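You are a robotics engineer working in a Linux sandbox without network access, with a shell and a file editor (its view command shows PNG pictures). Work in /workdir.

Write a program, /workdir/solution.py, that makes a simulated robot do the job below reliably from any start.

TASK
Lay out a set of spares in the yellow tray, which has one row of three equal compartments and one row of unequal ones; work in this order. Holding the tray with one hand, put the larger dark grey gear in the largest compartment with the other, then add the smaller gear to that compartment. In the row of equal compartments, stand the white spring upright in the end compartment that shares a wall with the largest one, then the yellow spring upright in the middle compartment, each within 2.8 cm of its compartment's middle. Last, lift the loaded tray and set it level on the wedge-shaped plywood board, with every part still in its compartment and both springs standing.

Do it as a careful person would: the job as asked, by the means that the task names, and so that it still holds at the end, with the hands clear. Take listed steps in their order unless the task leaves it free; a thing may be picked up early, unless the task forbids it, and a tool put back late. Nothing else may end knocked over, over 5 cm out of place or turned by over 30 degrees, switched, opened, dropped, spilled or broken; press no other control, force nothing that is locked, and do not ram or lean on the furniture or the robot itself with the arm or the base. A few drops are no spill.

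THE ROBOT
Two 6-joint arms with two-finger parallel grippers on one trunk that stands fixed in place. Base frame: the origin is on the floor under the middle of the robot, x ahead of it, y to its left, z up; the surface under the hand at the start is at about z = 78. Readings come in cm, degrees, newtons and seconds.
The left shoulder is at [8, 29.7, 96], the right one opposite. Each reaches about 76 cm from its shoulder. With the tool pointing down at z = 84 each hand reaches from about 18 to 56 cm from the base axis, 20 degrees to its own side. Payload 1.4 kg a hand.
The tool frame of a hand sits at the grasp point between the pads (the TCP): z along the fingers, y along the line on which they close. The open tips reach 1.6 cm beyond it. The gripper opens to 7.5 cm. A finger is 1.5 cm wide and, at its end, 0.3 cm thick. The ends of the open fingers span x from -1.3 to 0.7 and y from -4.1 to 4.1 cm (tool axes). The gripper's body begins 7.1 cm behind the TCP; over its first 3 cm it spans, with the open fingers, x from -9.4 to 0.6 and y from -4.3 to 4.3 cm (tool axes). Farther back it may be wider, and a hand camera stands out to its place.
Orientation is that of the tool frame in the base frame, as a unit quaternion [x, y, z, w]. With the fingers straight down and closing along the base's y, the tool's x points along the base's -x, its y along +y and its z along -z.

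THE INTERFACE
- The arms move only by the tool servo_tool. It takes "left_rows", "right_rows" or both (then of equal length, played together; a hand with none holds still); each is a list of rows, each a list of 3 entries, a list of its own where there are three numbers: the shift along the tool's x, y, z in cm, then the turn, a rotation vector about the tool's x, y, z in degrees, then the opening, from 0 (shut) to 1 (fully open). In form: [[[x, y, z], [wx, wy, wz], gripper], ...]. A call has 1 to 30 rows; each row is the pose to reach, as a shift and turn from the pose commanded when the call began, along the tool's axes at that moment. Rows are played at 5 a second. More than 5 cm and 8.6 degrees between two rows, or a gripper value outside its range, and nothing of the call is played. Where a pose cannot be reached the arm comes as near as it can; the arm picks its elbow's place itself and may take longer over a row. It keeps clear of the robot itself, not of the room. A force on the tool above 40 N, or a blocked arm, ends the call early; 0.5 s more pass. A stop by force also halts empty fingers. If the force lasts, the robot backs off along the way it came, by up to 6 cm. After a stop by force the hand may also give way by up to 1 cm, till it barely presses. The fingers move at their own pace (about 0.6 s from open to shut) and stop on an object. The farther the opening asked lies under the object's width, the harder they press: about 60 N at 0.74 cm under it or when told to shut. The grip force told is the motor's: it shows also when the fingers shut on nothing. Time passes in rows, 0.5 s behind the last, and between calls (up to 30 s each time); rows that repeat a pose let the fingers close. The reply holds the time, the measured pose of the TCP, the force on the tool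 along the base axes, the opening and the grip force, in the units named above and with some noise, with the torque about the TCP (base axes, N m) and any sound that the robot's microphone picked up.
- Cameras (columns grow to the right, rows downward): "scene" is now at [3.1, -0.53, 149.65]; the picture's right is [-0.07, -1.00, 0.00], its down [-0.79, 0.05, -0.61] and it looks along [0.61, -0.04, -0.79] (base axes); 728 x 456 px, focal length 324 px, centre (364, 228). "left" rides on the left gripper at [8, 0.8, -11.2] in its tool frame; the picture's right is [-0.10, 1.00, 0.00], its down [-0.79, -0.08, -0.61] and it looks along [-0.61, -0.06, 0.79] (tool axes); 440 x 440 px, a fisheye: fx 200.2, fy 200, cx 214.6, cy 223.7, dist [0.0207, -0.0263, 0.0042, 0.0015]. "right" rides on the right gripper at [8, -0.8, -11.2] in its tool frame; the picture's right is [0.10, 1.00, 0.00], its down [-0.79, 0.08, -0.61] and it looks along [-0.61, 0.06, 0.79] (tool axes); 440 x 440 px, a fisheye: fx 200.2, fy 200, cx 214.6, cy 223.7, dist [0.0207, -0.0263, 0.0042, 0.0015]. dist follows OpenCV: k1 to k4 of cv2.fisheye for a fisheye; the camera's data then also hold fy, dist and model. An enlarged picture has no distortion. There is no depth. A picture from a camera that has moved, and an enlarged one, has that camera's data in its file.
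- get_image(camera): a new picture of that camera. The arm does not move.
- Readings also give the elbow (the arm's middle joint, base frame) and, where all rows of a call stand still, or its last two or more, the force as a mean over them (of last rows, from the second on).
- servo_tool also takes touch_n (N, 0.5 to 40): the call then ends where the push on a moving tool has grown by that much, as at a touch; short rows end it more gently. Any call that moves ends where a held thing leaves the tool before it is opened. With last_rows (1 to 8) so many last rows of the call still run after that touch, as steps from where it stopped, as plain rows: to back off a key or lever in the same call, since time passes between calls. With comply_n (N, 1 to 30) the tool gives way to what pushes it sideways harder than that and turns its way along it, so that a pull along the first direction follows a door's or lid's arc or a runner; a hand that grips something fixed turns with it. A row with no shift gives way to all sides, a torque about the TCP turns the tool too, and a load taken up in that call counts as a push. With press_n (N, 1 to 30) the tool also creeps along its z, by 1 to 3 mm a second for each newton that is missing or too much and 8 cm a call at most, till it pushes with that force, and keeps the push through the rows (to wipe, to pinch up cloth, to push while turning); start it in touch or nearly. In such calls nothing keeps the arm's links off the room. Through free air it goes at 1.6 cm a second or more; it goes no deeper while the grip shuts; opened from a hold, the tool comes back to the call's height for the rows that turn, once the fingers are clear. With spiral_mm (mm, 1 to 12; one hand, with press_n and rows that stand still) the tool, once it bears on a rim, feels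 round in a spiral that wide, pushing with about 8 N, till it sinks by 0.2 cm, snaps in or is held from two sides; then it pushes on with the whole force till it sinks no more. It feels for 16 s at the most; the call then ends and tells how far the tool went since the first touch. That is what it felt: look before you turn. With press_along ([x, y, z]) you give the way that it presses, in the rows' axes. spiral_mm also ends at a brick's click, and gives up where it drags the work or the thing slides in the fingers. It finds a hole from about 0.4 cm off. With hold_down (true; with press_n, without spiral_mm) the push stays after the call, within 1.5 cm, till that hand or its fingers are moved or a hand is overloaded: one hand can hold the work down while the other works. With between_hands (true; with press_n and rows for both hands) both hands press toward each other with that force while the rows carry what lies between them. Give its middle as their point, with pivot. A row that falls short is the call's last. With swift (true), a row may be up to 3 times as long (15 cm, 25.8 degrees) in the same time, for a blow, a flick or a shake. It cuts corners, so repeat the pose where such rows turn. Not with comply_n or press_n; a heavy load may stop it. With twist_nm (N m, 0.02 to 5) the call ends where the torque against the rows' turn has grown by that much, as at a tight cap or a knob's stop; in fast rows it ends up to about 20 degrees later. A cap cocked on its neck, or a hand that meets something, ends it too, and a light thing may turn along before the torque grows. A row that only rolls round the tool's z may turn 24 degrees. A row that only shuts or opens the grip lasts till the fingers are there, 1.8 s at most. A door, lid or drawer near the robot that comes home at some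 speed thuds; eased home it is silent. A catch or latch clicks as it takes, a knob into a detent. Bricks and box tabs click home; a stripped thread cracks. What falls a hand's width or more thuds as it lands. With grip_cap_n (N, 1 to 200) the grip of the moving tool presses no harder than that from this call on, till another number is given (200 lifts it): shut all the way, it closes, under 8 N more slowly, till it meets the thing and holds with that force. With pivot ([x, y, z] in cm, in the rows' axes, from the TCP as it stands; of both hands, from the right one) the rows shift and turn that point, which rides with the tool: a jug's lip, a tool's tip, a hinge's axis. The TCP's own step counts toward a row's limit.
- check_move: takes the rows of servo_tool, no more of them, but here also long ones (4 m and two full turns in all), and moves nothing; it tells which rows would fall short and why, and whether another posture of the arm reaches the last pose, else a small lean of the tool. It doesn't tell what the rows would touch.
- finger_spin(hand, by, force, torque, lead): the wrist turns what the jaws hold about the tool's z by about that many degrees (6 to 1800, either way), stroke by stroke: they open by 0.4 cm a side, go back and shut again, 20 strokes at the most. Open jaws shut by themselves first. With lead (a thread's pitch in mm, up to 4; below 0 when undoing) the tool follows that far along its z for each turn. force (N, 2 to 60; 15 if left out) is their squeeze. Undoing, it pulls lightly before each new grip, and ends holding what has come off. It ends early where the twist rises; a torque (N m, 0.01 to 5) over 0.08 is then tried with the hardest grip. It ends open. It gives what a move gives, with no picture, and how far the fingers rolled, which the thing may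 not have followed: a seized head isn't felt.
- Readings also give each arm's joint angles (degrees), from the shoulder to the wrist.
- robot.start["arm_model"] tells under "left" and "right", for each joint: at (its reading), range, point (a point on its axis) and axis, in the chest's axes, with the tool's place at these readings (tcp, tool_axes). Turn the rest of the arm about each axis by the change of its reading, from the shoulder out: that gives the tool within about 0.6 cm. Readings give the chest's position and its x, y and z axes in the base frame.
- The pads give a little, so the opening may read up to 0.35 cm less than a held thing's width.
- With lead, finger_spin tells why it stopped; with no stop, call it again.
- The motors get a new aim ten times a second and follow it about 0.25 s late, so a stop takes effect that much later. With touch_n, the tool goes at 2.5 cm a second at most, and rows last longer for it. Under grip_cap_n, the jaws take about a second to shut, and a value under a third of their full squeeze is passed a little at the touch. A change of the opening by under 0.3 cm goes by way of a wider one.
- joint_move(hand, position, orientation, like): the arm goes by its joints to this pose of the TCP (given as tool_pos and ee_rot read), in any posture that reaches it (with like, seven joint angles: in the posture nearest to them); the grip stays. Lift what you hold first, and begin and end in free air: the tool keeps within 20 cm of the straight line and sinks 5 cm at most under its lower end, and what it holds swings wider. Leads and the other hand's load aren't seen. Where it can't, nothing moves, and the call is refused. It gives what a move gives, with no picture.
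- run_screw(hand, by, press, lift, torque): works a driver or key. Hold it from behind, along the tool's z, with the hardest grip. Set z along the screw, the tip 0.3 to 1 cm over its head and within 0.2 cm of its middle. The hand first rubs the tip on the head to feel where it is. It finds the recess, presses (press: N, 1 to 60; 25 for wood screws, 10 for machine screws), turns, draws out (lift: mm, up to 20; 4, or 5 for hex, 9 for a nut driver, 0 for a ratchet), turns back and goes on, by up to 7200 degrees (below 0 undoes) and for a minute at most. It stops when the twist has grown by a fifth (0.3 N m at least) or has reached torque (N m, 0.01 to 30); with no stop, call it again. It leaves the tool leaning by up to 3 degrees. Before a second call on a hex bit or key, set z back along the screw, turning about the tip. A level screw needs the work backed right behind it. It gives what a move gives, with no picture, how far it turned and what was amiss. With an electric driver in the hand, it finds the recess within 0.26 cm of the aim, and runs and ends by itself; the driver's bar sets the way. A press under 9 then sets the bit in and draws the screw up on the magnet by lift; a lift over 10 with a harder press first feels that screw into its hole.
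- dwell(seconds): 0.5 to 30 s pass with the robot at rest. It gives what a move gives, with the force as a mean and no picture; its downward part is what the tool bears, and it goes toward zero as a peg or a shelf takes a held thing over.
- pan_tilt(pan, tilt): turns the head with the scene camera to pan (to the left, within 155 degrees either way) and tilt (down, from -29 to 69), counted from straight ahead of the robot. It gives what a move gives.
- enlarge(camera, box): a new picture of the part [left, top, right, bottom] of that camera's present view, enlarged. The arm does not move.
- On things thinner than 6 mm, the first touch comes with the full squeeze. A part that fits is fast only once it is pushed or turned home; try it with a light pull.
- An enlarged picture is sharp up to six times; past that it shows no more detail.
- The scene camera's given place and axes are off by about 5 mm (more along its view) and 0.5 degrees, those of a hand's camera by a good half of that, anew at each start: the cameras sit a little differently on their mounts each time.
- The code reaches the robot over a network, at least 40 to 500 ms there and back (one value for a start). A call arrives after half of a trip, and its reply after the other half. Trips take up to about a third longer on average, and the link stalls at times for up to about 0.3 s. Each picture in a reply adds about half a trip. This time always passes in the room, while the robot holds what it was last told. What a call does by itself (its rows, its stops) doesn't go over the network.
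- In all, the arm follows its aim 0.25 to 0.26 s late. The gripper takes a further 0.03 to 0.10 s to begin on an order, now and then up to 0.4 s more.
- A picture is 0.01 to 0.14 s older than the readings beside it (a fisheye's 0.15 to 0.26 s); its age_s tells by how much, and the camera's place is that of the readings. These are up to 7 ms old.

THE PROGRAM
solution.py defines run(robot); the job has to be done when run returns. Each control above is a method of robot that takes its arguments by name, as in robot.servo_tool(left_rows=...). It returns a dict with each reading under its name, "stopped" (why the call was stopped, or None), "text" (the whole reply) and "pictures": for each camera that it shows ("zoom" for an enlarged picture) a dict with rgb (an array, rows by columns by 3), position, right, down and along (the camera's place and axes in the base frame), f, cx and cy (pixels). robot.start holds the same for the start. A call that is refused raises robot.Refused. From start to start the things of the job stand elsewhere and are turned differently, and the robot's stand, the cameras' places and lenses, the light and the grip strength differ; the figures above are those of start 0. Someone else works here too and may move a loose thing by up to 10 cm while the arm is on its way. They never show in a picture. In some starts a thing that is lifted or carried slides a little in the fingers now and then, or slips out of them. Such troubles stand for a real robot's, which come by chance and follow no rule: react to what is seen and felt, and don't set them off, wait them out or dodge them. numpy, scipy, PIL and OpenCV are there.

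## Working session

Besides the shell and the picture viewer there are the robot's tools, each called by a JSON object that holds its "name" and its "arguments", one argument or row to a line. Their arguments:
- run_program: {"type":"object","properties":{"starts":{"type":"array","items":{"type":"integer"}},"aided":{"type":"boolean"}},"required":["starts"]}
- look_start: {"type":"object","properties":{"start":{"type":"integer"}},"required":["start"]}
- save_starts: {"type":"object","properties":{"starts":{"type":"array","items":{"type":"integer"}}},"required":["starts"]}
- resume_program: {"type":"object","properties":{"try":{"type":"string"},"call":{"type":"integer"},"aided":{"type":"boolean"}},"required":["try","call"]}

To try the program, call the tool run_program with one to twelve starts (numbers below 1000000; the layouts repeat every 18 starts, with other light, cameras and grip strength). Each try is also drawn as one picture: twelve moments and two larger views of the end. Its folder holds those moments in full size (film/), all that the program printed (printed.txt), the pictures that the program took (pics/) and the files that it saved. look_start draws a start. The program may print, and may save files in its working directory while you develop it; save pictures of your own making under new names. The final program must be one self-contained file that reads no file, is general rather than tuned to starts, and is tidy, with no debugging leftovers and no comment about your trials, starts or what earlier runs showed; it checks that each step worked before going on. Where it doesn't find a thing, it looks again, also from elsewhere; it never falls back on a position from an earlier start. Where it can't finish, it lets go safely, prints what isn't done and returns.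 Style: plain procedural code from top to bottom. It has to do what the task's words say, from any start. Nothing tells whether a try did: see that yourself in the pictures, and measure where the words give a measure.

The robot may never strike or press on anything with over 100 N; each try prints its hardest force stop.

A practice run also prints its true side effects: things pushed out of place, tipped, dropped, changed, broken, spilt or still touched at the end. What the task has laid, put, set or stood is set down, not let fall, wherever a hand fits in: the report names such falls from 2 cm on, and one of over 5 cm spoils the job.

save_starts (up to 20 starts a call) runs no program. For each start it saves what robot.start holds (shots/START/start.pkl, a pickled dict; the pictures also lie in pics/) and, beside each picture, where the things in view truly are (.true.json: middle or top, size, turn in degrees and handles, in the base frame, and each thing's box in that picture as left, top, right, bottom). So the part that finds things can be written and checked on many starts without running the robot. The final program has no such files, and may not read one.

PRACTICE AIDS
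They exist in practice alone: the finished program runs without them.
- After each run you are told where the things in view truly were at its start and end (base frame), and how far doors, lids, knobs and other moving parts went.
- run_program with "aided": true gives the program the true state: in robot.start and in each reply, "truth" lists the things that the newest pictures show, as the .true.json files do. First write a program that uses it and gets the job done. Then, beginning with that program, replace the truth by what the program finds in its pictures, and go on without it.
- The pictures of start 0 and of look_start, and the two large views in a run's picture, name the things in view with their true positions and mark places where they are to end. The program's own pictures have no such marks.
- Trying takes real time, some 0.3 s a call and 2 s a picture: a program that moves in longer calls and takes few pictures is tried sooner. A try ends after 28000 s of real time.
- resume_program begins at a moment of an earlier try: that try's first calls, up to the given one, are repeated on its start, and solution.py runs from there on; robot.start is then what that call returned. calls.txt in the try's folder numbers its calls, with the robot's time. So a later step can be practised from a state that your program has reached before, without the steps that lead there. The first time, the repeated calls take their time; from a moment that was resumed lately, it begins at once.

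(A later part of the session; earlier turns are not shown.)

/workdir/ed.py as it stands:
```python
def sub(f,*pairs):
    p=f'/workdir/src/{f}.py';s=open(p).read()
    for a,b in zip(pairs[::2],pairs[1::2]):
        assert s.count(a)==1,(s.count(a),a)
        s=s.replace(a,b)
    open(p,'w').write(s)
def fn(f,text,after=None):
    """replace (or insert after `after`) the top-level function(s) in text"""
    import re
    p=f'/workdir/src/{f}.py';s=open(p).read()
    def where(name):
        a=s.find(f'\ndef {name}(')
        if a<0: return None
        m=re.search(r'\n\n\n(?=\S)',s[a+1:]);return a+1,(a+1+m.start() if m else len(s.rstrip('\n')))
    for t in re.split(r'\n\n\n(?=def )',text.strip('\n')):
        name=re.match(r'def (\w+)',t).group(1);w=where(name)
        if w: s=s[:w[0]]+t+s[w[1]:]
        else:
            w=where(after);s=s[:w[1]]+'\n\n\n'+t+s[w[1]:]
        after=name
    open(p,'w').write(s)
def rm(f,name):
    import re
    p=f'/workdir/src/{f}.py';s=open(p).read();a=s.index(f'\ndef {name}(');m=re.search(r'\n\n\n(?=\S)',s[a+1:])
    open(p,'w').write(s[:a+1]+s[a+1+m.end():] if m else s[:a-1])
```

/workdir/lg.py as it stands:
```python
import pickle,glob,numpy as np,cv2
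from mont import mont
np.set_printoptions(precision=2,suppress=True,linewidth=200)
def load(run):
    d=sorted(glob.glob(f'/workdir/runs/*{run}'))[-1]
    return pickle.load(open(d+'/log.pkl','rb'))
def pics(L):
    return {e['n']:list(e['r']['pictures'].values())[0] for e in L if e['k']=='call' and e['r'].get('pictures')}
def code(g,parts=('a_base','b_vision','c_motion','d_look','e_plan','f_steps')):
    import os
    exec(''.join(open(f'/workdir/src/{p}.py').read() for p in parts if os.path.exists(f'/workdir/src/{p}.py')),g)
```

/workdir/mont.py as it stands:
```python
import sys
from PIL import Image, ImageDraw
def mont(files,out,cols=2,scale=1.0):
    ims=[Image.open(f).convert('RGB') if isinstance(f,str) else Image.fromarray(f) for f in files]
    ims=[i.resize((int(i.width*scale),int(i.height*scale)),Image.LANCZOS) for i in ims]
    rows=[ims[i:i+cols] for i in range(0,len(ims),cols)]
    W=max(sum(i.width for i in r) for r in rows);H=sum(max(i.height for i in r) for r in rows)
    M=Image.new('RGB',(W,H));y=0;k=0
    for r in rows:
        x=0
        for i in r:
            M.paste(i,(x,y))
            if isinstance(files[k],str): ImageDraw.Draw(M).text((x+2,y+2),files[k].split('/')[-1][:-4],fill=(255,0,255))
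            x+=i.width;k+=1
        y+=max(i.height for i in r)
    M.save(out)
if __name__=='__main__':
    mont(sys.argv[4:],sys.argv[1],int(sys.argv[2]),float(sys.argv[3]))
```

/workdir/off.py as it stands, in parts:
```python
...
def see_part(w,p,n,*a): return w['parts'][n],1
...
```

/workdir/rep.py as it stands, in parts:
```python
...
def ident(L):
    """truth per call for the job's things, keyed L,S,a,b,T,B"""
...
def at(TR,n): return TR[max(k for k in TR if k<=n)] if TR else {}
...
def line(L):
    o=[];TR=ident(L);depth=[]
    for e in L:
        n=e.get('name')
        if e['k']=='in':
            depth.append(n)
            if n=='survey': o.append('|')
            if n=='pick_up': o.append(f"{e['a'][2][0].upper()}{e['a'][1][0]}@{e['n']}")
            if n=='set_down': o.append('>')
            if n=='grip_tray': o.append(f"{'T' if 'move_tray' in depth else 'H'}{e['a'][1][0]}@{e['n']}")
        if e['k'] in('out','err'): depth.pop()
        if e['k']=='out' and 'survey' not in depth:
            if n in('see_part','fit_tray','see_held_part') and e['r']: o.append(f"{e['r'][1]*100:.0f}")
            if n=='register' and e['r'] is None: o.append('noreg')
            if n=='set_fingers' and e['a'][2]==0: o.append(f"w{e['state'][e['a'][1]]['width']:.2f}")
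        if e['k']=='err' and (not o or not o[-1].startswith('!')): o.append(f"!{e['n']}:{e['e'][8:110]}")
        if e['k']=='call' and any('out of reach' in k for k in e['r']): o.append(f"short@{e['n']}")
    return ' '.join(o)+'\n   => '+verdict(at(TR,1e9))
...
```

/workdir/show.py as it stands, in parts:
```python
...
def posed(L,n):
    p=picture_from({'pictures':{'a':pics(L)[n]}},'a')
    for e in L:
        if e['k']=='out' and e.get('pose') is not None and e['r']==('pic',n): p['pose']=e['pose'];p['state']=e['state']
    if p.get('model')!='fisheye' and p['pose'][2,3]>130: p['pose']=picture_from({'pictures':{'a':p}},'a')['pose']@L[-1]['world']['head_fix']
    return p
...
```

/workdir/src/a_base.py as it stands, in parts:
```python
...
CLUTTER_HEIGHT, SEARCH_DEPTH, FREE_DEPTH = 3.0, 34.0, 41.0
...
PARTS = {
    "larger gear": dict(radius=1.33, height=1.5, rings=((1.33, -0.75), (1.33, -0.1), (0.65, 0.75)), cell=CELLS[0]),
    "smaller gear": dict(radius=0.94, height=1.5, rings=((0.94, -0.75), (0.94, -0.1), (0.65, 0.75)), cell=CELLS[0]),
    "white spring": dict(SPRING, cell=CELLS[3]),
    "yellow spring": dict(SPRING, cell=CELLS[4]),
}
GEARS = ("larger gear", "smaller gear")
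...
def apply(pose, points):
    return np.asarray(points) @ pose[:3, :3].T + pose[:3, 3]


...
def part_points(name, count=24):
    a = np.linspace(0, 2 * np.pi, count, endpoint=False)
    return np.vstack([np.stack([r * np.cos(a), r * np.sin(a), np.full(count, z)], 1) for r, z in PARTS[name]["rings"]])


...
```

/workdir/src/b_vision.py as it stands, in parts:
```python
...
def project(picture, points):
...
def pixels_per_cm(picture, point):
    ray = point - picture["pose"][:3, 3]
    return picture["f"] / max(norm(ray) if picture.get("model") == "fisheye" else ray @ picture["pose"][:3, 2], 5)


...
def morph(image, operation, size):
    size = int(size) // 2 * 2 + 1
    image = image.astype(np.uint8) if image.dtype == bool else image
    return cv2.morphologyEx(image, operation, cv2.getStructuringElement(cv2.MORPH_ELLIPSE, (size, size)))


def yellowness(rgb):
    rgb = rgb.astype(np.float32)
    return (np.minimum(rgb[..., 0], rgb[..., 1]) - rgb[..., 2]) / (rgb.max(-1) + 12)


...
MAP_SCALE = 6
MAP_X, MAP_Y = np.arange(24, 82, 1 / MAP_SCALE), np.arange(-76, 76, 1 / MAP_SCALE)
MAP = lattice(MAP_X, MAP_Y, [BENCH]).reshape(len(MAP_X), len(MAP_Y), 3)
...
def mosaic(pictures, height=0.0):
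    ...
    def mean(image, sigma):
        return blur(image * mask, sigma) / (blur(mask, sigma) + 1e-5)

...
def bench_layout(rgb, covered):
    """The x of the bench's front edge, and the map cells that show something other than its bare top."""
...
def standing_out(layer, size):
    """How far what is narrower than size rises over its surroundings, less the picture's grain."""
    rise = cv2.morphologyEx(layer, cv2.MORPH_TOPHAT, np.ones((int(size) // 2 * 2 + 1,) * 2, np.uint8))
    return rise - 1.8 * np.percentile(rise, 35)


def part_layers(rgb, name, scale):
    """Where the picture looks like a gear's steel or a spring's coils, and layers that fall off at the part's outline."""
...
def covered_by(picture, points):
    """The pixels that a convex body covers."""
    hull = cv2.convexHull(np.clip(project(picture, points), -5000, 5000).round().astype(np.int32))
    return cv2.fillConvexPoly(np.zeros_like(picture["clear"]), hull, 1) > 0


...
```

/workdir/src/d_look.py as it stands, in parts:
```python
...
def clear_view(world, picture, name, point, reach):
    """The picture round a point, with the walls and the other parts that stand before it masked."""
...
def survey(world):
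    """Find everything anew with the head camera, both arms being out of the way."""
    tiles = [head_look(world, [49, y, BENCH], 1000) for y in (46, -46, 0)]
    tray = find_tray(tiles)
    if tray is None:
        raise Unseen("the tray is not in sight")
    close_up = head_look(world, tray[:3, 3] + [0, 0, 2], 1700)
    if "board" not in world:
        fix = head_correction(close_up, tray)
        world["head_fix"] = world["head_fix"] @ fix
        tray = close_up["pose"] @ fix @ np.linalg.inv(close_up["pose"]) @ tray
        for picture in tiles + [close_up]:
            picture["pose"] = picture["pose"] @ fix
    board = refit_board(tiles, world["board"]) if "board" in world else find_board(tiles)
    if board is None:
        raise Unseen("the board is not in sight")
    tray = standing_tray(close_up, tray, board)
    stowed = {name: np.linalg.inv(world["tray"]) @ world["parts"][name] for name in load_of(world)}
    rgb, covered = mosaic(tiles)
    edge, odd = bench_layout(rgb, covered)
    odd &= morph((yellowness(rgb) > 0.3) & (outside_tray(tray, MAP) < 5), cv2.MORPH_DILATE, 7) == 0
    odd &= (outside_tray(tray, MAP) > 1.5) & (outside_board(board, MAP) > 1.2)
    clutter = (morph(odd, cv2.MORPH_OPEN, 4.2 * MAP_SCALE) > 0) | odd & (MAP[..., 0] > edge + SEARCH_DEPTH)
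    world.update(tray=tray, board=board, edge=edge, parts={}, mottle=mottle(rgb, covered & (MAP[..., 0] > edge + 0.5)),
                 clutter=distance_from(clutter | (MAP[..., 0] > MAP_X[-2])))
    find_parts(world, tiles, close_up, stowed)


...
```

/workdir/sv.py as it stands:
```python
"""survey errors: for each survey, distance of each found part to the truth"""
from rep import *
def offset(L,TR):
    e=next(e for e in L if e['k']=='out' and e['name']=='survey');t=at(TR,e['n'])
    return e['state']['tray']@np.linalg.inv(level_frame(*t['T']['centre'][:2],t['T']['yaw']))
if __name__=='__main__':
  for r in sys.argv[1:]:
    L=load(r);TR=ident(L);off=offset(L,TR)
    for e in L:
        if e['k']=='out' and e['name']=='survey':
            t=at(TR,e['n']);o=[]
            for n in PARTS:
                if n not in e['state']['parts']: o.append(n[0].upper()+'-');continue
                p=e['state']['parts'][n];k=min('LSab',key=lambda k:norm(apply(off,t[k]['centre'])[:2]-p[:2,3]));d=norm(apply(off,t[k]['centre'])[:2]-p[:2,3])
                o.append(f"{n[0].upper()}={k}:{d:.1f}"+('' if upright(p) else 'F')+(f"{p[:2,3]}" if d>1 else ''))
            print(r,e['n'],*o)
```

```bash
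cd /workdir && cat mk.py tp.py off.py offall.sh; df -h /workdir | tail -1; du -sh runs
```

```text
"""cache perception cases of aided runs: python3 mk.py run..."""
from show import *
from sv import offset
for run_ in sys.argv[1:]:
    run_=os.path.basename(run_)
    L=load(run_);TR=ident(L);W=dict(L[-1]['world']);P=pics(L);off=offset(L,TR);seen=set();C=[];W.pop('mottle',0);W['clutter']=W['clutter'].astype(np.float32)
    e=next(e for e in L if e['k']=='out' and e['name']=='survey' and SPRINGS[1] in e['state']['parts']);t=at(TR,e['n'])
    ky=min('ab',key=lambda k:norm(apply(off,t[k]['centre'])-e['state']['parts'][SPRINGS[1]][:3,3]))
    key=dict(zip(PARTS,['L','S','ab'.replace(ky,''),ky]))
    def true(k): return {n:(apply(off,at(TR,k)[key[n]]['centre']),at(TR,k)[key[n]]['tilt']) for n in PARTS}
    for i,e in enumerate(L):
        if e['k']=='in' and e['name']=='see_part':
            n=e['a'][1][1] if isinstance(e['a'][1],tuple) else e['a'][1][0][1]
            if P[n]['position'][2]<130:
                w=dict(W,**e['state']);p=without_hands(posed(L,n),w);p.pop('state',0)
                C.append(dict(kind='hand',tag=f"{run_[1:3]}/{run_[9:]}:{n}",w=w,p=p,name=e['a'][2],args=e['a'][3:],true=true(e['n'])))
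        if e['k']=='in' and e['name']=='find_parts':
            sig=str([at(TR,e['n'])[k]['centre'] for k in 'LSab'])
            if sig in seen: continue
            seen.add(sig)
            C.append(dict(kind='survey',tag=f"{run_[1:3]}/{run_[9:]}:{e['n']}",w=dict(W,**e['state']),tiles=[posed(L,a[1]) for a in e['a'][1]],cl=posed(L,e['a'][2][1]),true=true(e['n'])))
    pickle.dump(C,open(f'ds/{run_}.pkl','wb'))
"""perception harness on ds/*.pkl: python3 tp.py [s|h] [pattern]"""
import os;os.environ['OMP_NUM_THREADS']='1'
from rep import *
from show import crop
import time,collections,multiprocessing as mp
cv2.setNumThreads(0)
def snap(p,n,pose,sc,tag):
    c=pose[:3,3];im,o,k=crop((p['rgb']*(.75+.25*p['clear'][...,None])).astype(np.uint8),project(p,c),min(250,int(4*pixels_per_cm(p,c))),200)
    for q in project(p,outline(p,apply(pose,part_points(n)),28)[0]): cv2.circle(im,tuple(((q+.5-o)*k).astype(int).tolist()),1,(255,0,0),-1)
    cv2.putText(im,f'{tag} {n[0].upper()}{sc*100:.0f}',(3,14),0,.5,(255,0,255),1);return (sc if tag[-1]=='x' else 1.1-sc),tag.split(':')[0]+n+str(tag[-1]=='x'),im
def right(c,n,pose,tol=.7):
    t,tilt=c['true'][n];return norm(pose[:2,3]-t[:2])<tol and (n in GEARS or upright(pose)==(not 15<tilt<165))
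def one(f):
    R=[];IMS=[];S=[];rng=np.random.default_rng(0)
    for c in pickle.load(open(f,'rb')):
        if c['kind'][0] not in sys.argv[1]: continue
        w=c['w']
        if c['kind']=='hand':
            n=c['name'];p=c['p']
            if p.get('model')=='fisheye': continue
            pose,sc=see_part(w,p,n,*c['args']);there=norm(c['true'][n][0][:2]-c['args'][0][:2])<2;ok=right(c,n,pose)
            if there and (sc<.55 or not ok) or not there and sc>.3: IMS.append(snap(p,n,pose,sc,c['tag']+('' if there else 'x')))
            R.append(('hand',n,bool(there),sc*(ok or not there)))
        else:
            fits=[];g=find_parts.__globals__;sp=g['see_part']
            def spy(w,p,n,*a): r=sp(w,p,n,*a);fits.append((n,*r,p));return r
            g['see_part']=spy;t0=time.time()
            w['parts']={};find_parts(w,c['tiles'],c['cl'],{});g['see_part']=sp;S.append(time.time()-t0)
            for n in PARTS:
                ok=[f for f in fits if f[0]==n and right(c,n,f[1])];no=[f for f in fits if f[0]==n and not right(c,n,f[1],1.5)]
                good=n in w['parts'] and right(c,n,w['parts'][n]);a=max(ok,key=lambda f:f[2],default=None);b=max(no,key=lambda f:f[2])
                R+=[('head',n,True,a[2] if a else 0),('head',n,False,b[2])]
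                if not good: print('WRONG',c['tag'],n)
                if b[2]>.5: IMS.append(snap(b[3],n,b[1],b[2],c['tag']+'x'))
                if a and a[2]<.6: IMS.append(snap(a[3],n,a[1],a[2],c['tag']))
                if not a: t=c['true'][n][0];IMS.append(snap(best_picture(c['tiles'],t),n,frame(t),0,c['tag']+'?'))
    return R,IMS,S
if __name__=='__main__':
    with mp.Pool(2) as P: out=P.map(one,sorted(glob.glob(f"ds/{sys.argv[2] if len(sys.argv)>2 else ''}*.pkl")),1)
    R,IMS,S=(sum((o[i] for o in out),[]) for i in range(3))
    for k in sorted({r[:2] for r in R}):
        print(*k,'true',*[f'{s*100:.0f}' for s in sorted(r[3] for r in R if r[:3]==(*k,True))[:8]],'| false',*[f'{s*100:.0f}' for s in sorted((r[3] for r in R if r[:3]==(*k,False)),reverse=True)[:8]])
    if S: print('cpu',np.mean(S).round(1),np.max(S).round(1))
    print(len(IMS),'pictures')
    D={}
    for sc,k,im in sorted(IMS,key=lambda x:-x[0]): D.setdefault(k,im)
    if D: mont(list(D.values())[:18],'v/a.png',6,1)
"""offline planning test with an ideal robot: python3 off.py seed layouts..."""
import os;os.environ['OMP_NUM_THREADS']='1';os.environ['OPENBLAS_NUM_THREADS']='1'
from lg import *;import json,sys,time
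code(globals())
EDGE={0:32,1:37,2:37,3:37,4:37,5:42,6:32,7:32,8:32}
def things(s):
    d={}
    for c in ['scene','left','right']:
        for t in json.load(open(f'shots/{s}/pics/000_{c}.true.json'))['things']:
            if 'centre' in t: d[t['name'],tuple(t['centre'])]=t
    return list(d.values())
BOARD=np.array([(-6.8,-11.8,0),(6.8,-5,0),(-.2,12.1,0),(-5.7,5.8,0)])
def make(s,seed):
    st=pickle.load(open(f'shots/{s}/start.pkl','rb'));T=things(s);rng=np.random.default_rng(seed*100+s)
    w=dict(parts={},failed=[],**{h:new_arm(st,h) for h in SIDE})
    wh=[t['centre'][0] for t in T if t['name'].endswith('left wheel')];wr=[t['centre'][0] for t in T if 'wrench' in t['name']]
    w['edge']=EDGE.get(s) or (wh[0]-45.2 if wh else wr[0]-39 if wr else 32)
    cl=MAP[...,0]>w['edge']+33;sp=list(rng.permutation(SPRINGS))
    for t in T:
        c=t['centre']
        if t['name']=='parts tray': w['tray']=level_frame(*c[:2],t['yaw'])
        if 'plywood' in t['name']: w['board']=apply(level_frame(*c[:2],t['yaw']),BOARD)[:,:2]
        if 'tape' in t['name']: cl|=norm(MAP[...,:2]-c[:2]-[.6,.6])<3.8
        if 'gear' in t['name']: n=GEARS[t['size'][0]<2.3];w['parts'][n]=resting(n,[*c[:2],BENCH])
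        if 'spring' in t['name']: n=str(sp.pop());w['parts'][n]=resting(n,[*c[:2],BENCH])
    w['clutter']=distance_from(cl);note=''
    if seed:
        n=list(PARTS)[rng.integers(2 if seed>=100 else 0,4)]
        if seed>=100:
            for _ in range(99):
                p=w['parts'][n][:3,3]+turn([0,0,rng.uniform(0,360)])[:,0]*rng.uniform(0,9);p[2]=BENCH;q=resting(n,p,rng.uniform(0,360),90);c=apply(q,[[0,0,-2],[0,0,0],[0,0,2]])
                if room(w,c,[n]).min()>.8 and outside_tray(w['tray'],p)>0 and outside_board(w['board'],p)>2 and p[0]>w['edge']+2: break
            w['fall']=n,q;note=f'{n[0]}{p[:2].round()}{yaw_of(q):.0f}'
    if 0<seed<100:
        for _ in range(99):
            p=w['parts'][n][:3,3]+turn([0,0,rng.uniform(0,360)])[:,0]*rng.uniform(5,10);p[2]=BENCH
            if room(w,p+[0,0,.5],[n])>2.5 and outside_tray(w['tray'],p)>2.5 and outside_board(w['board'],p)>2 and p[0]>w['edge']+2: break
        fall=n in SPRINGS and seed%2==0
        w['parts'][n]=resting(n,p,rng.uniform(0,360),90*fall);note=f'{n}{p[:2].round()}'+'L'*fall
    for h in SIDE: w[h].update(read=drawn_in(w[h],75),width=7.5,parked=True)
    return w,note
OUT=[]
def follow(w,arm,poses,speed):
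    poses=paced(arm,poses,speed);j=joint_room(arm,joints_at(arm,poses)).min()
    if j<-3: OUT.append(f'!joint{j:.0f}')
    o=other_arm(w,arm)
    g=arm_gaps(arm,np.array(poses),o,o['read'][None]).min()
    if g<0: OUT.append(f'!gap{g:.1f}')
    arm.update(read=poses[-1],parked=False)
    if not arm['holds']: arm['width']=arm['opening']
def swing(w,arm,az): arm.update(read=drawn_in(arm,az),parked=False)
def set_fingers(w,arm,o,force=0): arm.update(opening=o,width=o or 2)
def hand_look(w,arm): return None
def head_look(*a): return None
def see_held_tray(*a): return None
def look_at_part(*a): return None
def refit_board(p,c): return c
def see_part(w,p,n,*a): return w['parts'][n],1
def see_tray(w,p,*a): return np.eye(4)
tl=lambda p:np.degrees(np.arctan2(-p[2,0],-p[2,2]))
_mt=move_tray
def move_tray(w,arm,pinch,goal):
    OUT.append(f"T{arm['hand'][0]}({goal[0,3]:.0f},{goal[1,3]:.0f},{yaw_of(goal):.0f};{pinch[0,3]:.0f},{pinch[1,3]:.0f},t{tl(pinch):.0f})");_mt(w,arm,pinch,goal)
_pu=pick_up
def pick_up(w,arm,n,g,ih):
    r=room(w,apply(g,hand_points(jaw_width(w,n,w['parts'][n][:3,3]))),[n]).min()
    if r<.6: OUT.append(f'(p{r:.1f})')
    _pu(w,arm,n,g,ih)
_lg=let_go
def let_go(w,arm,o):
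    n=arm['holds']
    if n in PARTS:
        p=w['parts'][n][:3,3];r=room(w,apply(arm['read'],hand_points(o)),[n]).min();ot=other_arm(w,arm)
        OUT.append(f"{n[0].upper()}{arm['hand'][0]}[t{tl(arm['read']):.0f} "+(f"r{r:.1f}" if outside_tray(w['tray'],p)<0 else f"@{p[0]:.0f},{p[1]:.0f}")+(f" d{norm(p-w['parts'][GEARS[0]][:3,3])-2.27:.1f}" if n==GEARS[1] else "")+(f" g{arm_gaps(arm,arm['read'][None],ot,ot['read'][None]).min():.0f}" if ot['holds'] else '')+"]")
    _lg(w,arm,o)
if __name__=='__main__':
  for s in map(int,sys.argv[2:]):
    w,note=make(s,int(sys.argv[1]));OUT.clear();t0=time.time()
    try:
        put_in_gears(w)
        for n in SPRINGS:
            if w.get('fall',[0])[0]==n and abs(outside_tray(w['tray'],apply(w['fall'][1],[[0,0,-2],[0,0,0],[0,0,2]])).min()+3)>4:
                w['parts'][n]=w['fall'][1];OUT.clear()
            for k in range(3):
                try: stand_spring(w,n);break
                except Mishap as e:
                    if k==2: raise
                    OUT.append('again:'+str(e)[-20:]);clear_hands(w)
        deliver_tray(w)
    except Mishap as e: OUT.append('FAIL '+str(e))
    print(s,note,' '.join(OUT),f'{time.time()-t0:.0f}s',flush=True)
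(python3 off.py $1 0 1 2 3 4 5 6 7 8 > v/o1 2>&1 & python3 off.py $1 9 10 11 12 13 14 15 16 17 > v/o2 2>&1; wait); cat v/o1 v/o2
/dev/vda        252G  6.8G   75G   9% /
4.6G	runs
```

```bash
cd /workdir && python3 rep.py 017 26 28; cat runs/017_start26/printed.txt; cat lg.py show.py | head -70
```

```text
26 | Tl@22 81 65 72 69 83 67 w0.10 74 74 74 74 74 74 74 80 Hr@58 101 90 w0.21 74 Ll@70 98 noreg noreg 89 w2.55 > w0.00 !85:the larger gear was dropped on purpose at 0.9') | Lr@99 66 49 w0.00 !108:the fingers missed the larger gear') | 24 24 0 0 0 0 0 22 22 0 0 0 0 0 1 91 91 0 6 0 0 0 0 Hr@131 101 90 w0.21 74 Sl@140 97 63 w1.78 > 60 65 Wl@162 92 95 w2.03 > w0.00 !177:the white spring was dropped on purpose at 0.6') | 30 30 0 0 0 0 0 22 22 0 0 0 0 0 0 0 87 87 0 6 0 0 0 Wl@202 63 44 w2.27 > 90 Wl@226 86 84 w1.99 > 94 100 Yl@246 99 76 w2.27 > w0.00 !260:the yellow spring was dropped on purpose at 0.2') | 28 28 0 0 0 0 0 14 0 22 22 0 0 0 0 0 0 85 85 0 1 0 0 0 0 46 46 0 Yl@283 56 38 w2.27 > 100 Yl@306 100 84 w1.99 > 79 69 Tr@328 92 81 w0.24 69 70 69 66 68 69 62 57 85 |
   => L(4.5,-4.3,t136) S(6.5,-3.2) a(5.3,3.3) b(0.1,3.5,t180) T(0.6,-0.1,z2.3,t0)
28 | Ll@22 94 94 w2.56 > 72 Hr@42 100 92 w0.22 49 Ll@54 90 93 w2.53 > 74 87 Sl@72 95 94 w1.79 > w0.00 !84:the smaller gear was dropped on purpose at 0.8') | Hr@98 93 85 w0.22 49 Sl@106 90 86 w1.92 > 77 50 Wl@131 98 98 w2.02 > w0.00 !146:the white spring was dropped on purpose at 0.6') | Wr@154 71 77 77 70 75 66 !177:the right hand does not get down to its place') | Wl@185 61 48 w2.27 > 101 short@201 short@202 short@205 short@208 !209:the left hand does not get down to its place') > !209:the left hand has no free way') | Yl@220 100 100 w2.27 > w0.00 !233:the yellow spring was dropped on purpose at 0.8') | Yl@241 64 58 w2.27 > 100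 Yr@265 100 100 100 98 w2.27 > 75 68 Tr@295 101 noreg noreg 95 w0.10 noreg noreg 98 noreg noreg 81 noreg 89 noreg noreg 99 99 97 97 103 |
   => L(3.0,-4.5) S(6.6,-1.3,t90) a(6.3,3.0,t180) b(0.1,3.2) T(0.7,-0.4,z2.3,t0)
Looking again, as the larger gear was dropped on purpose at 0.9.
Looking again, as the fingers missed the larger gear.
Looking again, as the white spring was dropped on purpose at 0.6.
Looking again, as the yellow spring was dropped on purpose at 0.2.
Done: the loaded tray stands on the board.
import pickle,glob,numpy as np,cv2
from mont import mont
np.set_printoptions(precision=2,suppress=True,linewidth=200)
def load(run):
    d=sorted(glob.glob(f'/workdir/runs/*{run}'))[-1]
    return pickle.load(open(d+'/log.pkl','rb'))
def pics(L):
    return {e['n']:list(e['r']['pictures'].values())[0] for e in L if e['k']=='call' and e['r'].get('pictures')}
def code(g,parts=('a_base','b_vision','c_motion','d_look','e_plan','f_steps')):
    import os
    exec(''.join(open(f'/workdir/src/{p}.py').read() for p in parts if os.path.exists(f'/workdir/src/{p}.py')),g)
"""python3 show.py run:n ... -> v/a.png with part fits overlaid"""
from rep import *
def crop(im,c,h,out=300):
    im=cv2.copyMakeBorder(im,400,400,400,400,0);x,y=(np.clip(c,-200,800)+400).astype(int)
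    return cv2.resize(im[y-h:y+h,x-h:x+h],(out,out),interpolation=cv2.INTER_CUBIC),np.array([x-h,y-h])-400,out/2/h
def posed(L,n):
    p=picture_from({'pictures':{'a':pics(L)[n]}},'a')
    for e in L:
        if e['k']=='out' and e.get('pose') is not None and e['r']==('pic',n): p['pose']=e['pose'];p['state']=e['state']
    if p.get('model')!='fisheye' and p['pose'][2,3]>130: p['pose']=picture_from({'pictures':{'a':p}},'a')['pose']@L[-1]['world']['head_fix']
    return p
def view(L,n,cm=5,out=300):
    p=posed(L,n);fits=[(e['a'][2],e['r']) for e in L if e['k']=='out' and e['name']=='see_part' and e['a'][1]==('pic',n)]
    c=fits[0][1][0][:3,3] if len(fits)==1 else np.array(at(ident(L),n)['T']['centre'])
    im,o,k=crop(p['rgb'],project(p,c),min(250,int((cm if len(fits)==1 else 10)*pixels_per_cm(p,c))),out)
    for name,(pose,sc) in fits:
        if sc<max(f[1][1] for f in fits if f[0]==name): continue
        for q in project(p,outline(p,apply(pose,part_points(name)),28)[0]): cv2.circle(im,tuple(((q+.5-o)*k).astype(int).tolist()),1,(255,0,0),-1)
    cv2.putText(im,f'{n}',(3,14),0,.5,(255,0,255),1);return im
if __name__=='__main__':
    C={};ims=[]
    for a in sys.argv[1:]:
        r,ns=a.split(':');L=C.setdefault(r,None) or load(r);C[r]=L
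        ims+=[view(L,int(n)) for n in ns.split(',')]
    mont(ims,'v/a.png',4,1)
```

```bash
cd /workdir && cat > t30.py <<'EOF'
from show import *
ims=[]
for r in sys.argv[1:]:
    L=load(r)
    e=next(e for e in L if e['k']=='in' and e['name']=='find_parts')
    tiles=[posed(L,a[1]) for a in e['a'][1]]
    rgb,cov=mosaic(tiles);edge,odd=bench_layout(rgb,cov)
    im=rgb.astype(np.uint8).copy()
    cs,_=cv2.findContours(odd.astype(np.uint8),cv2.RETR_LIST,cv2.CHAIN_APPROX_NONE);cv2.drawContours(im,cs,-1,(255,0,0),1)
    k=int((edge+SEARCH_DEPTH-MAP_X[0])*MAP_SCALE);im[k:k+1]=(0,255,0)
    im=np.ascontiguousarray(im[::-1,::-1]);cv2.putText(im,r,(3,340),0,.6,(255,0,255),1);ims.append(im)
mont(ims,'v/a.png',2,1)
EOF
python3 t30.py 017_start24 017_start25 017_start26 017_start27 017_start28 017_start29
```

```text
(no output)
```

View /workdir/v/a.png

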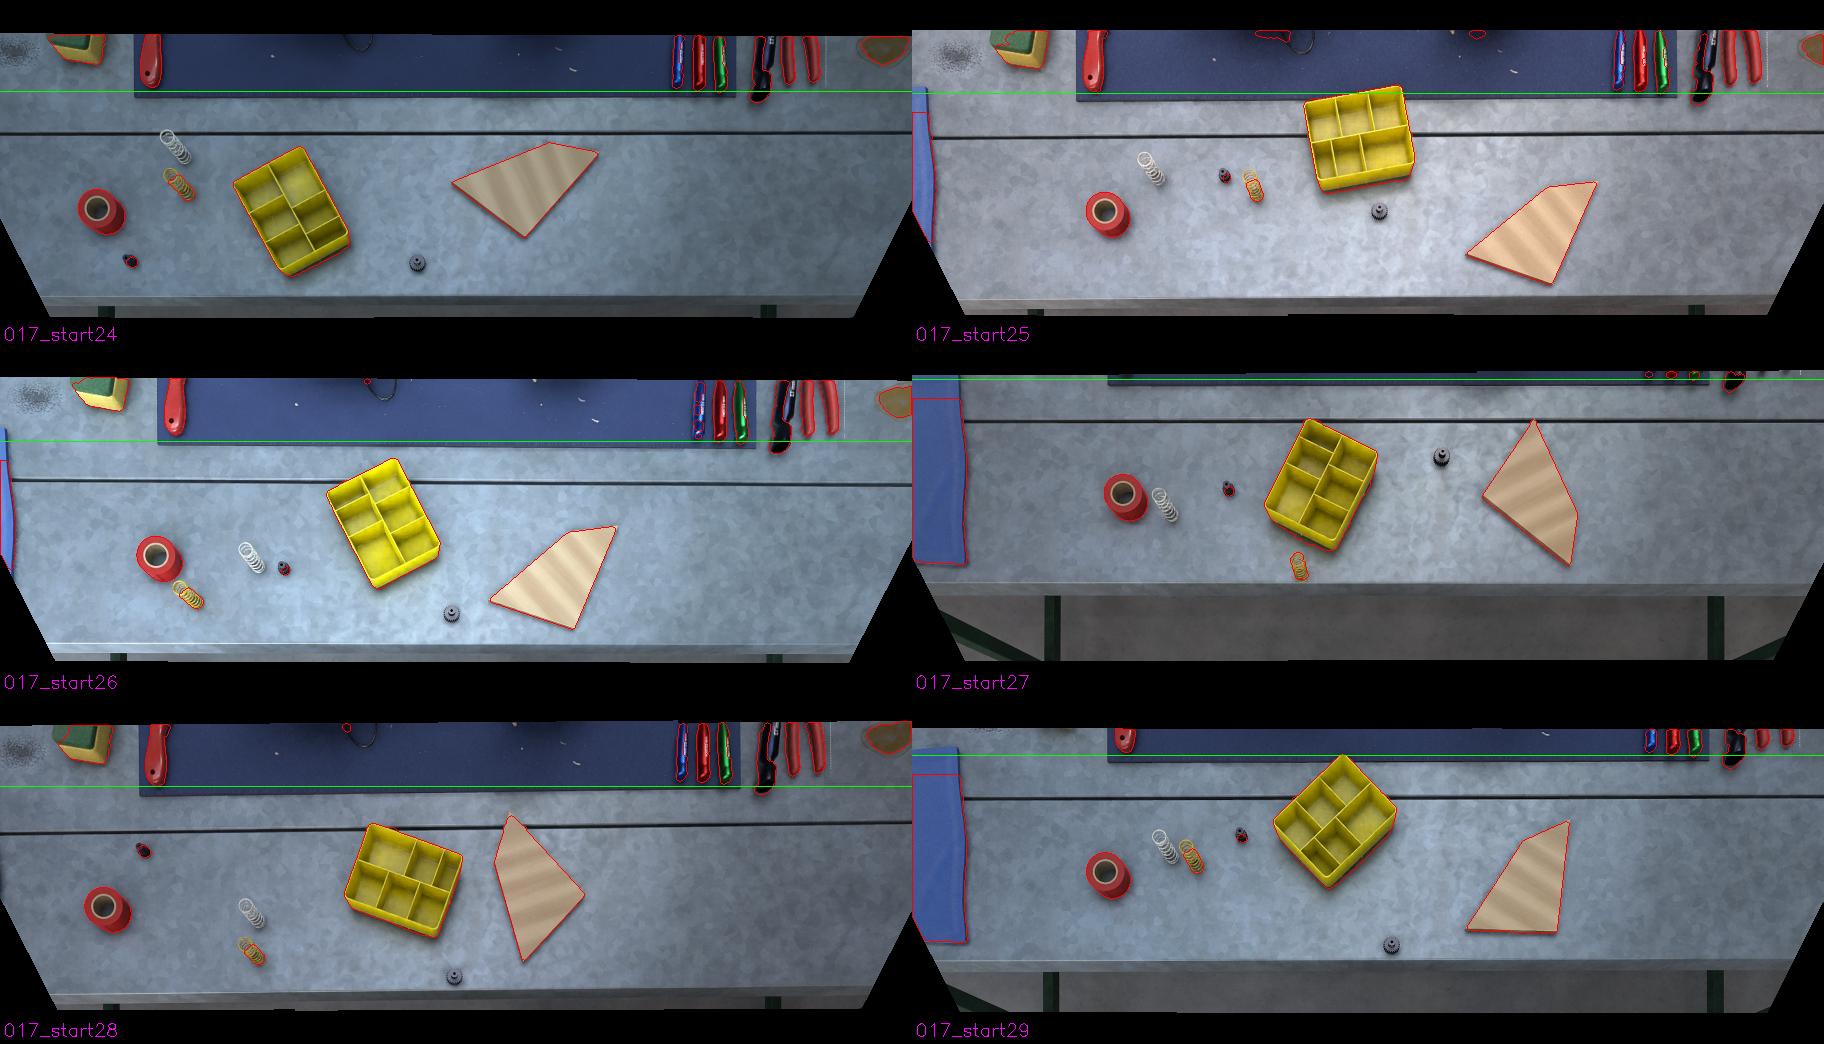

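```bash
cd /workdir && python3 - <<'EOF'
from ed import *
sub('d_look','''    clutter = (morph(odd, cv2.MORPH_OPEN, 4.2 * MAP_SCALE) > 0) | odd & (MAP[..., 0] > edge + SEARCH_DEPTH)
''','''    clutter = ndimage.binary_propagation(odd & (MAP[..., 0] > edge + SEARCH_DEPTH), mask=odd)
    clutter |= morph(odd, cv2.MORPH_OPEN, 4.2 * MAP_SCALE) > 0
''')
EOF
cat dbg.py; python3 mk.py runs/017_start2[4-9] runs/016* runs/015*; time python3 tp.py sh 017
```

```text
"""python3 dbg.py tag,N ... : layers of a part case"""
from tp import *
cols=[]
want=[a.split(',') for a in sys.argv[1:]]
for tag,k in want:
    r,s=tag.split(':')[0].split('/')
    for c in pickle.load(open(f'ds/0{r}_start{s}.pkl','rb')):
        if c['tag']!=tag: continue
        n=next(n for n in PARTS if n[0]==k.lower());t=c['true'][n][0];w=c['w'];intray=outside_tray(w['tray'],t)<0
        if c['kind']=='hand': p=c['p']
        else: p=c['cl'] if intray else best_picture(c['tiles'],t);w=dict(w,parts={})
        p=clear_view(w,p,n,t,5.5);sc=pixels_per_cm(p,t);al,ls=part_layers(p['rgb'],n,sc)
        g=lambda x:crop(np.ascontiguousarray(x),project(p,t),int(3.2*sc),150)[0]
        cols.append([g(p['rgb']),g(np.dstack([al*255,al*255,(1-p['clear'])*160]).astype(np.uint8))]+[g(np.dstack(3*[np.clip(100+40*(l-np.median(l)),0,255)]).astype(np.uint8)) for l in ls[:2]]);break
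mont([c[i] for i in range(4) for c in cols],'v/a.png',len(cols),1)
WRONG 17/27:181 white spring
WRONG 17/27:207 white spring
WRONG 17/27:238 white spring
WRONG 17/27:269 white spring
WRONG 17/27:300 white spring
WRONG 17/26:99 larger gear
WRONG 17/26:185 larger gear
WRONG 17/26:268 larger gear
WRONG 17/28:154 white spring
hand larger gear true 0 0 0 0 0 0 22 22 | false 66 49 46 46 14 6 6 1
hand smaller gear true 0 41 50 59 59 63 63 65 | false
hand white spring true 0 0 0 0 0 0 0 0 | false
hand yellow spring true 0 0 48 56 58 64 68 69 | false
head larger gear true 0 0 0 45 73 75 75 80 | false 79 78 78 78 78 77 77 73
head smaller gear true 55 58 59 67 70 71 71 72 | false 62 61 61 61 60 60 57 56
head white spring true 0 0 0 0 0 65 65 66 | false 24 21 18 15 13 13 13 12
head yellow spring true 64 66 72 73 78 81 81 81 | false 31 28 24 21 20 19 18 17
cpu 7.7 11.3
89 picturesTraceback (most recent call last):
  File "/workdir/mk.py", line 6, in <module>
    L=load(run_);TR=ident(L);W=dict(L[-1]['world']);P=pics(L);off=offset(L,TR);seen=set();C=[];W.pop('mottle',0);W['clutter']=W['clutter'].astype(np.float32)
  File "/workdir/lg.py", line 6, in load
    return pickle.load(open(d+'/log.pkl','rb'))
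                       ~~~~^^^^^^^^^^^^^^^^^^^
FileNotFoundError: [Errno 2] No such file or directory: '/workdir/runs/015_start14/log.pkl'

real	2m34.850s
user	4m50.819s
sys	0m4.869s
```

View /workdir/v/a.png

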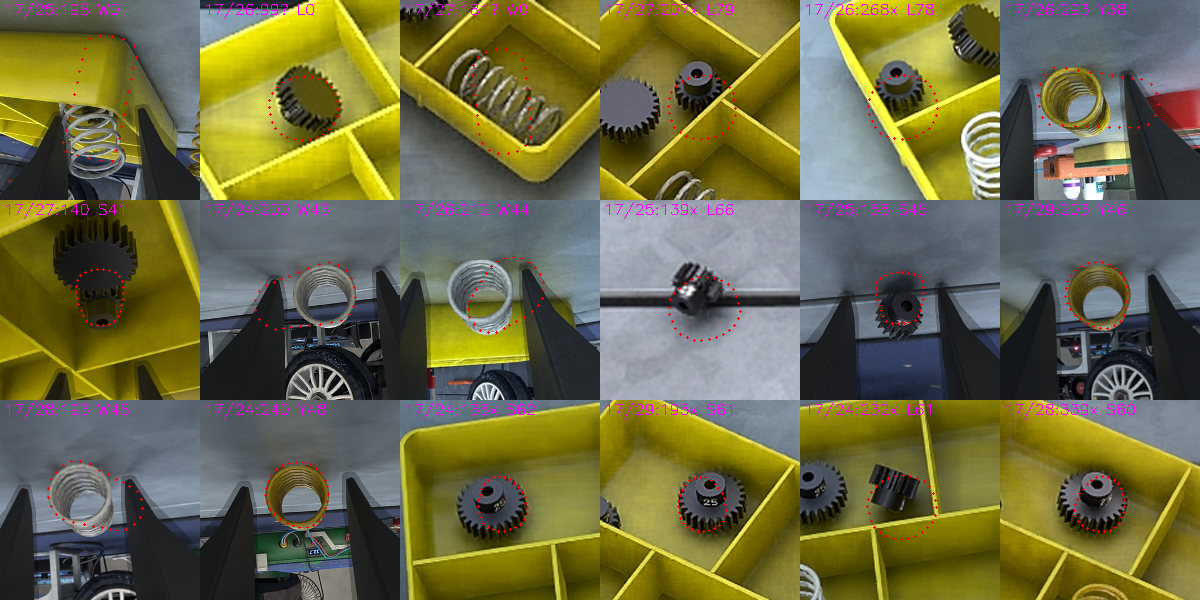

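```bash
cd /workdir && python3 mk.py runs/016* && python3 dbg.py 17/26:99,L 17/26:185,L 17/27:181,W 17/27:207,W 17/28:154,W 17/27:207,L 17/27:207,S
```

```text
(no output)
```

View /workdir/v/a.png

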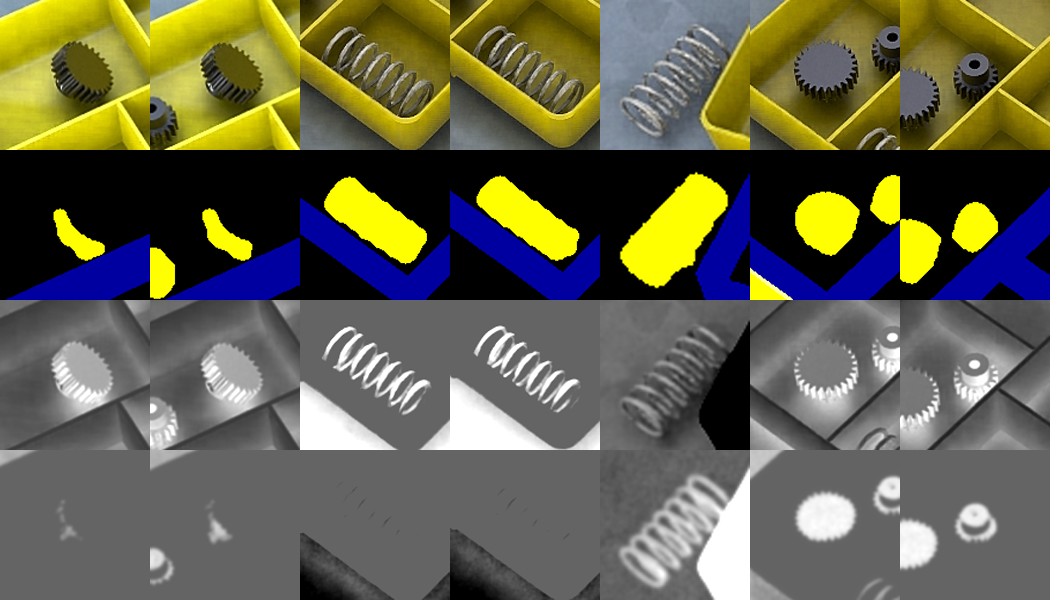

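```bash
cd /workdir && cat > t31.py <<'EOF'
from tp import *
g=see_part.__globals__
for a in sys.argv[1:]:
    tag,k=a.split(',');r,s=tag.split(':')[0].split('/')
    c=next(c for c in pickle.load(open(f'ds/0{r}_start{s}.pkl','rb')) if c['tag']==tag)
    n=next(n for n in PARTS if n[0]==k.lower());t=c['true'][n][0];w=dict(c['w'],parts={});p=c['cl']
    ca=g['colours_agree']
    def spy(picture,name,pose):
        rgb, shown = picture["rgb"], picture["clear"] > 0
        inside = covered_by(picture, apply(pose, part_points(name)))
        around = (morph(inside, cv2.MORPH_DILATE, 1.6 * pixels_per_cm(picture, pose[:3, 3])) > 0) & ~inside
        inside, around = rgb[inside & shown], rgb[around & shown];usual = np.percentile(rgb[..., 0], 70)
        print('  ',ca(picture,name,pose),np.percentile(inside[:, 0], 15) / usual, np.percentile(inside.min(-1), 85) / usual,(yellowness(inside) < 0.3).mean(),(yellowness(around) < 0.3).mean());return True
    g['colours_agree']=spy
    pose,sc=see_part(w,p,n,t,1.5);print(tag,c['true'][n],pose[:3,3],np.degrees(np.arccos(pose[2,2])),sc)
    g['colours_agree']=ca
    v=clear_view(w,p,n,t,5.5);sc=pixels_per_cm(v,t);al,ls=part_layers(v['rgb'],n,sc);x,y=project(v,t).astype(int)
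    if n in GEARS: print(ls[0][y-8,x-30:x+40:4],standing_out(ls[0],3.2*sc)[y-8,x-30:x+40:4])
EOF
python3 t31.py 17/26:99,L 17/27:181,W 17/28:154,W
```

```text
   True 0.18407960199004975 0.23880597014925373 0.21767441860465117 0.07050952135872363
17/26:99 (array([53.45, 12.46, 79.4 ]), 137) [51.89 12.06 79.1 ] 0.0 0.3920246731239793
[-0.06  0.01  0.06  2.45  3.78  3.29  2.16  2.1   2.08  2.09  2.08  2.07  2.05  2.03  1.91  0.33  0.36  0.35] [-0.35 -0.4  -0.37  2.02  3.35  2.86  1.73  1.67  1.65  1.66  1.65  1.64  1.62  1.6   1.48 -0.09 -0.07 -0.08]
   True 0.4846153846153846 0.8461538461538461 0.4009711219013545 0.009454545454545455
17/27:181 (array([47.16,  5.51, 79.4 ]), 90) [46.44  5.51 80.81] 31.99999999999999 0.7892480254173279
   True 0.6106870229007634 1.1755725190839694 0.9947175011483693 0.981859410430839
17/28:154 (array([49.26, 19.89, 79.  ]), 90) [49.1  19.89 79.05] 89.99999999999999 0.7082323732480897
```

```bash
cd /workdir && cat > t32.py <<'EOF'
from rep import *
for d in sorted(glob.glob('runs/0*/log.pkl')):
    t=open(d.replace('log.pkl','printed.txt')).read()
    if 'spring' not in t: continue
    L=pickle.load(open(d,'rb'));TR=ident(L)
    if not TR: continue
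    for k in 'ab':
        last=None
        for n in sorted(TR):
            if k not in TR[n]: continue
            c=TR[n][k]
            if last and last['tilt']<40 and c['tilt']>60 and c['centre'][2]<80.5:
                # the pick that follows
                i=next((i for i,e in enumerate(L) if e['k']=='out' and e['name']=='pick_up' and e['n']>n and 'spring' in e['a'][2]),None)
                s=''
                if i:
                    e=L[i];z=(e['a'][3]@e['a'][4])[:3,2];e2=next((e for e in L[i:] if e['k'] in('out','err') and e['name']=='set_down'),None)
                    if e2:
                        tl=at(TR,e2['n'])[k]['tilt'];dd=np.array(c['centre'])-last['centre'];z=z*(1 if tl<90 else -1);s=f"end tilt {tl} along top {dd[:2]@z[:2]:.1f} across {np.cross(z,dd)[2]:.1f}"
                print(d[5:-8],n,k,last['centre'],last['tilt'],c['centre'],c['tilt'],s)
            last=c
print(c)
EOF
python3 t32.py
```

```text
010_start5 55 a [54.9, 13.2, 80.2] 0 [54.6, 16.2, 79.0] 90 end tilt 0 along top 3.0 across -0.0
017_start24 183 a [52.0, 34.6, 85.0] 12 [53.5, 33.5, 79.0] 90 end tilt 180 along top 1.8 across -0.4
017_start24 225 b [51.1, 30.2, 85.0] 10 [48.5, 28.8, 79.0] 90 end tilt 0 along top 2.8 across 0.8
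017_start26 176 a [46.8, 19.3, 84.4] 23 [46.1, 17.9, 79.0] 90 end tilt 0 along top -0.6 across 1.5
017_start26 259 b [41.0, 39.8, 84.7] 7 [42.2, 39.5, 79.0] 90 end tilt 180 along top 1.0 across -0.8
017_start27 175 a [48.3, 7.2, 83.2] 16 [46.9, 5.1, 79.4] 90 end tilt 4 along top 2.5 across -0.2
017_start27 364 a [48.6, -8.8, 86.6] 7 [20.4, -55.0, 1.0] 90 
017_start28 145 a [46.3, 23.1, 84.5] 15 [49.0, 20.4, 79.0] 90 end tilt 180 along top 3.2 across -2.1
017_start28 232 b [53.0, 7.4, 84.8] 18 [47.0, 9.2, 79.0] 90 end tilt 0 along top 5.4 across 3.3
017_start29 188 b [47.7, 14.6, 84.9] 16 [49.6, 24.1, 79.0] 90 end tilt 0 along top 2.1 across -9.5
{'name': 'shock spring', 'centre': [48.1, -25.6, 81.4], 'size': [2.4, 2.0, 4.5], 'yaw': 170.0, 'tilt': 0, 'foot_top_z': [79.2, 83.7]}
```

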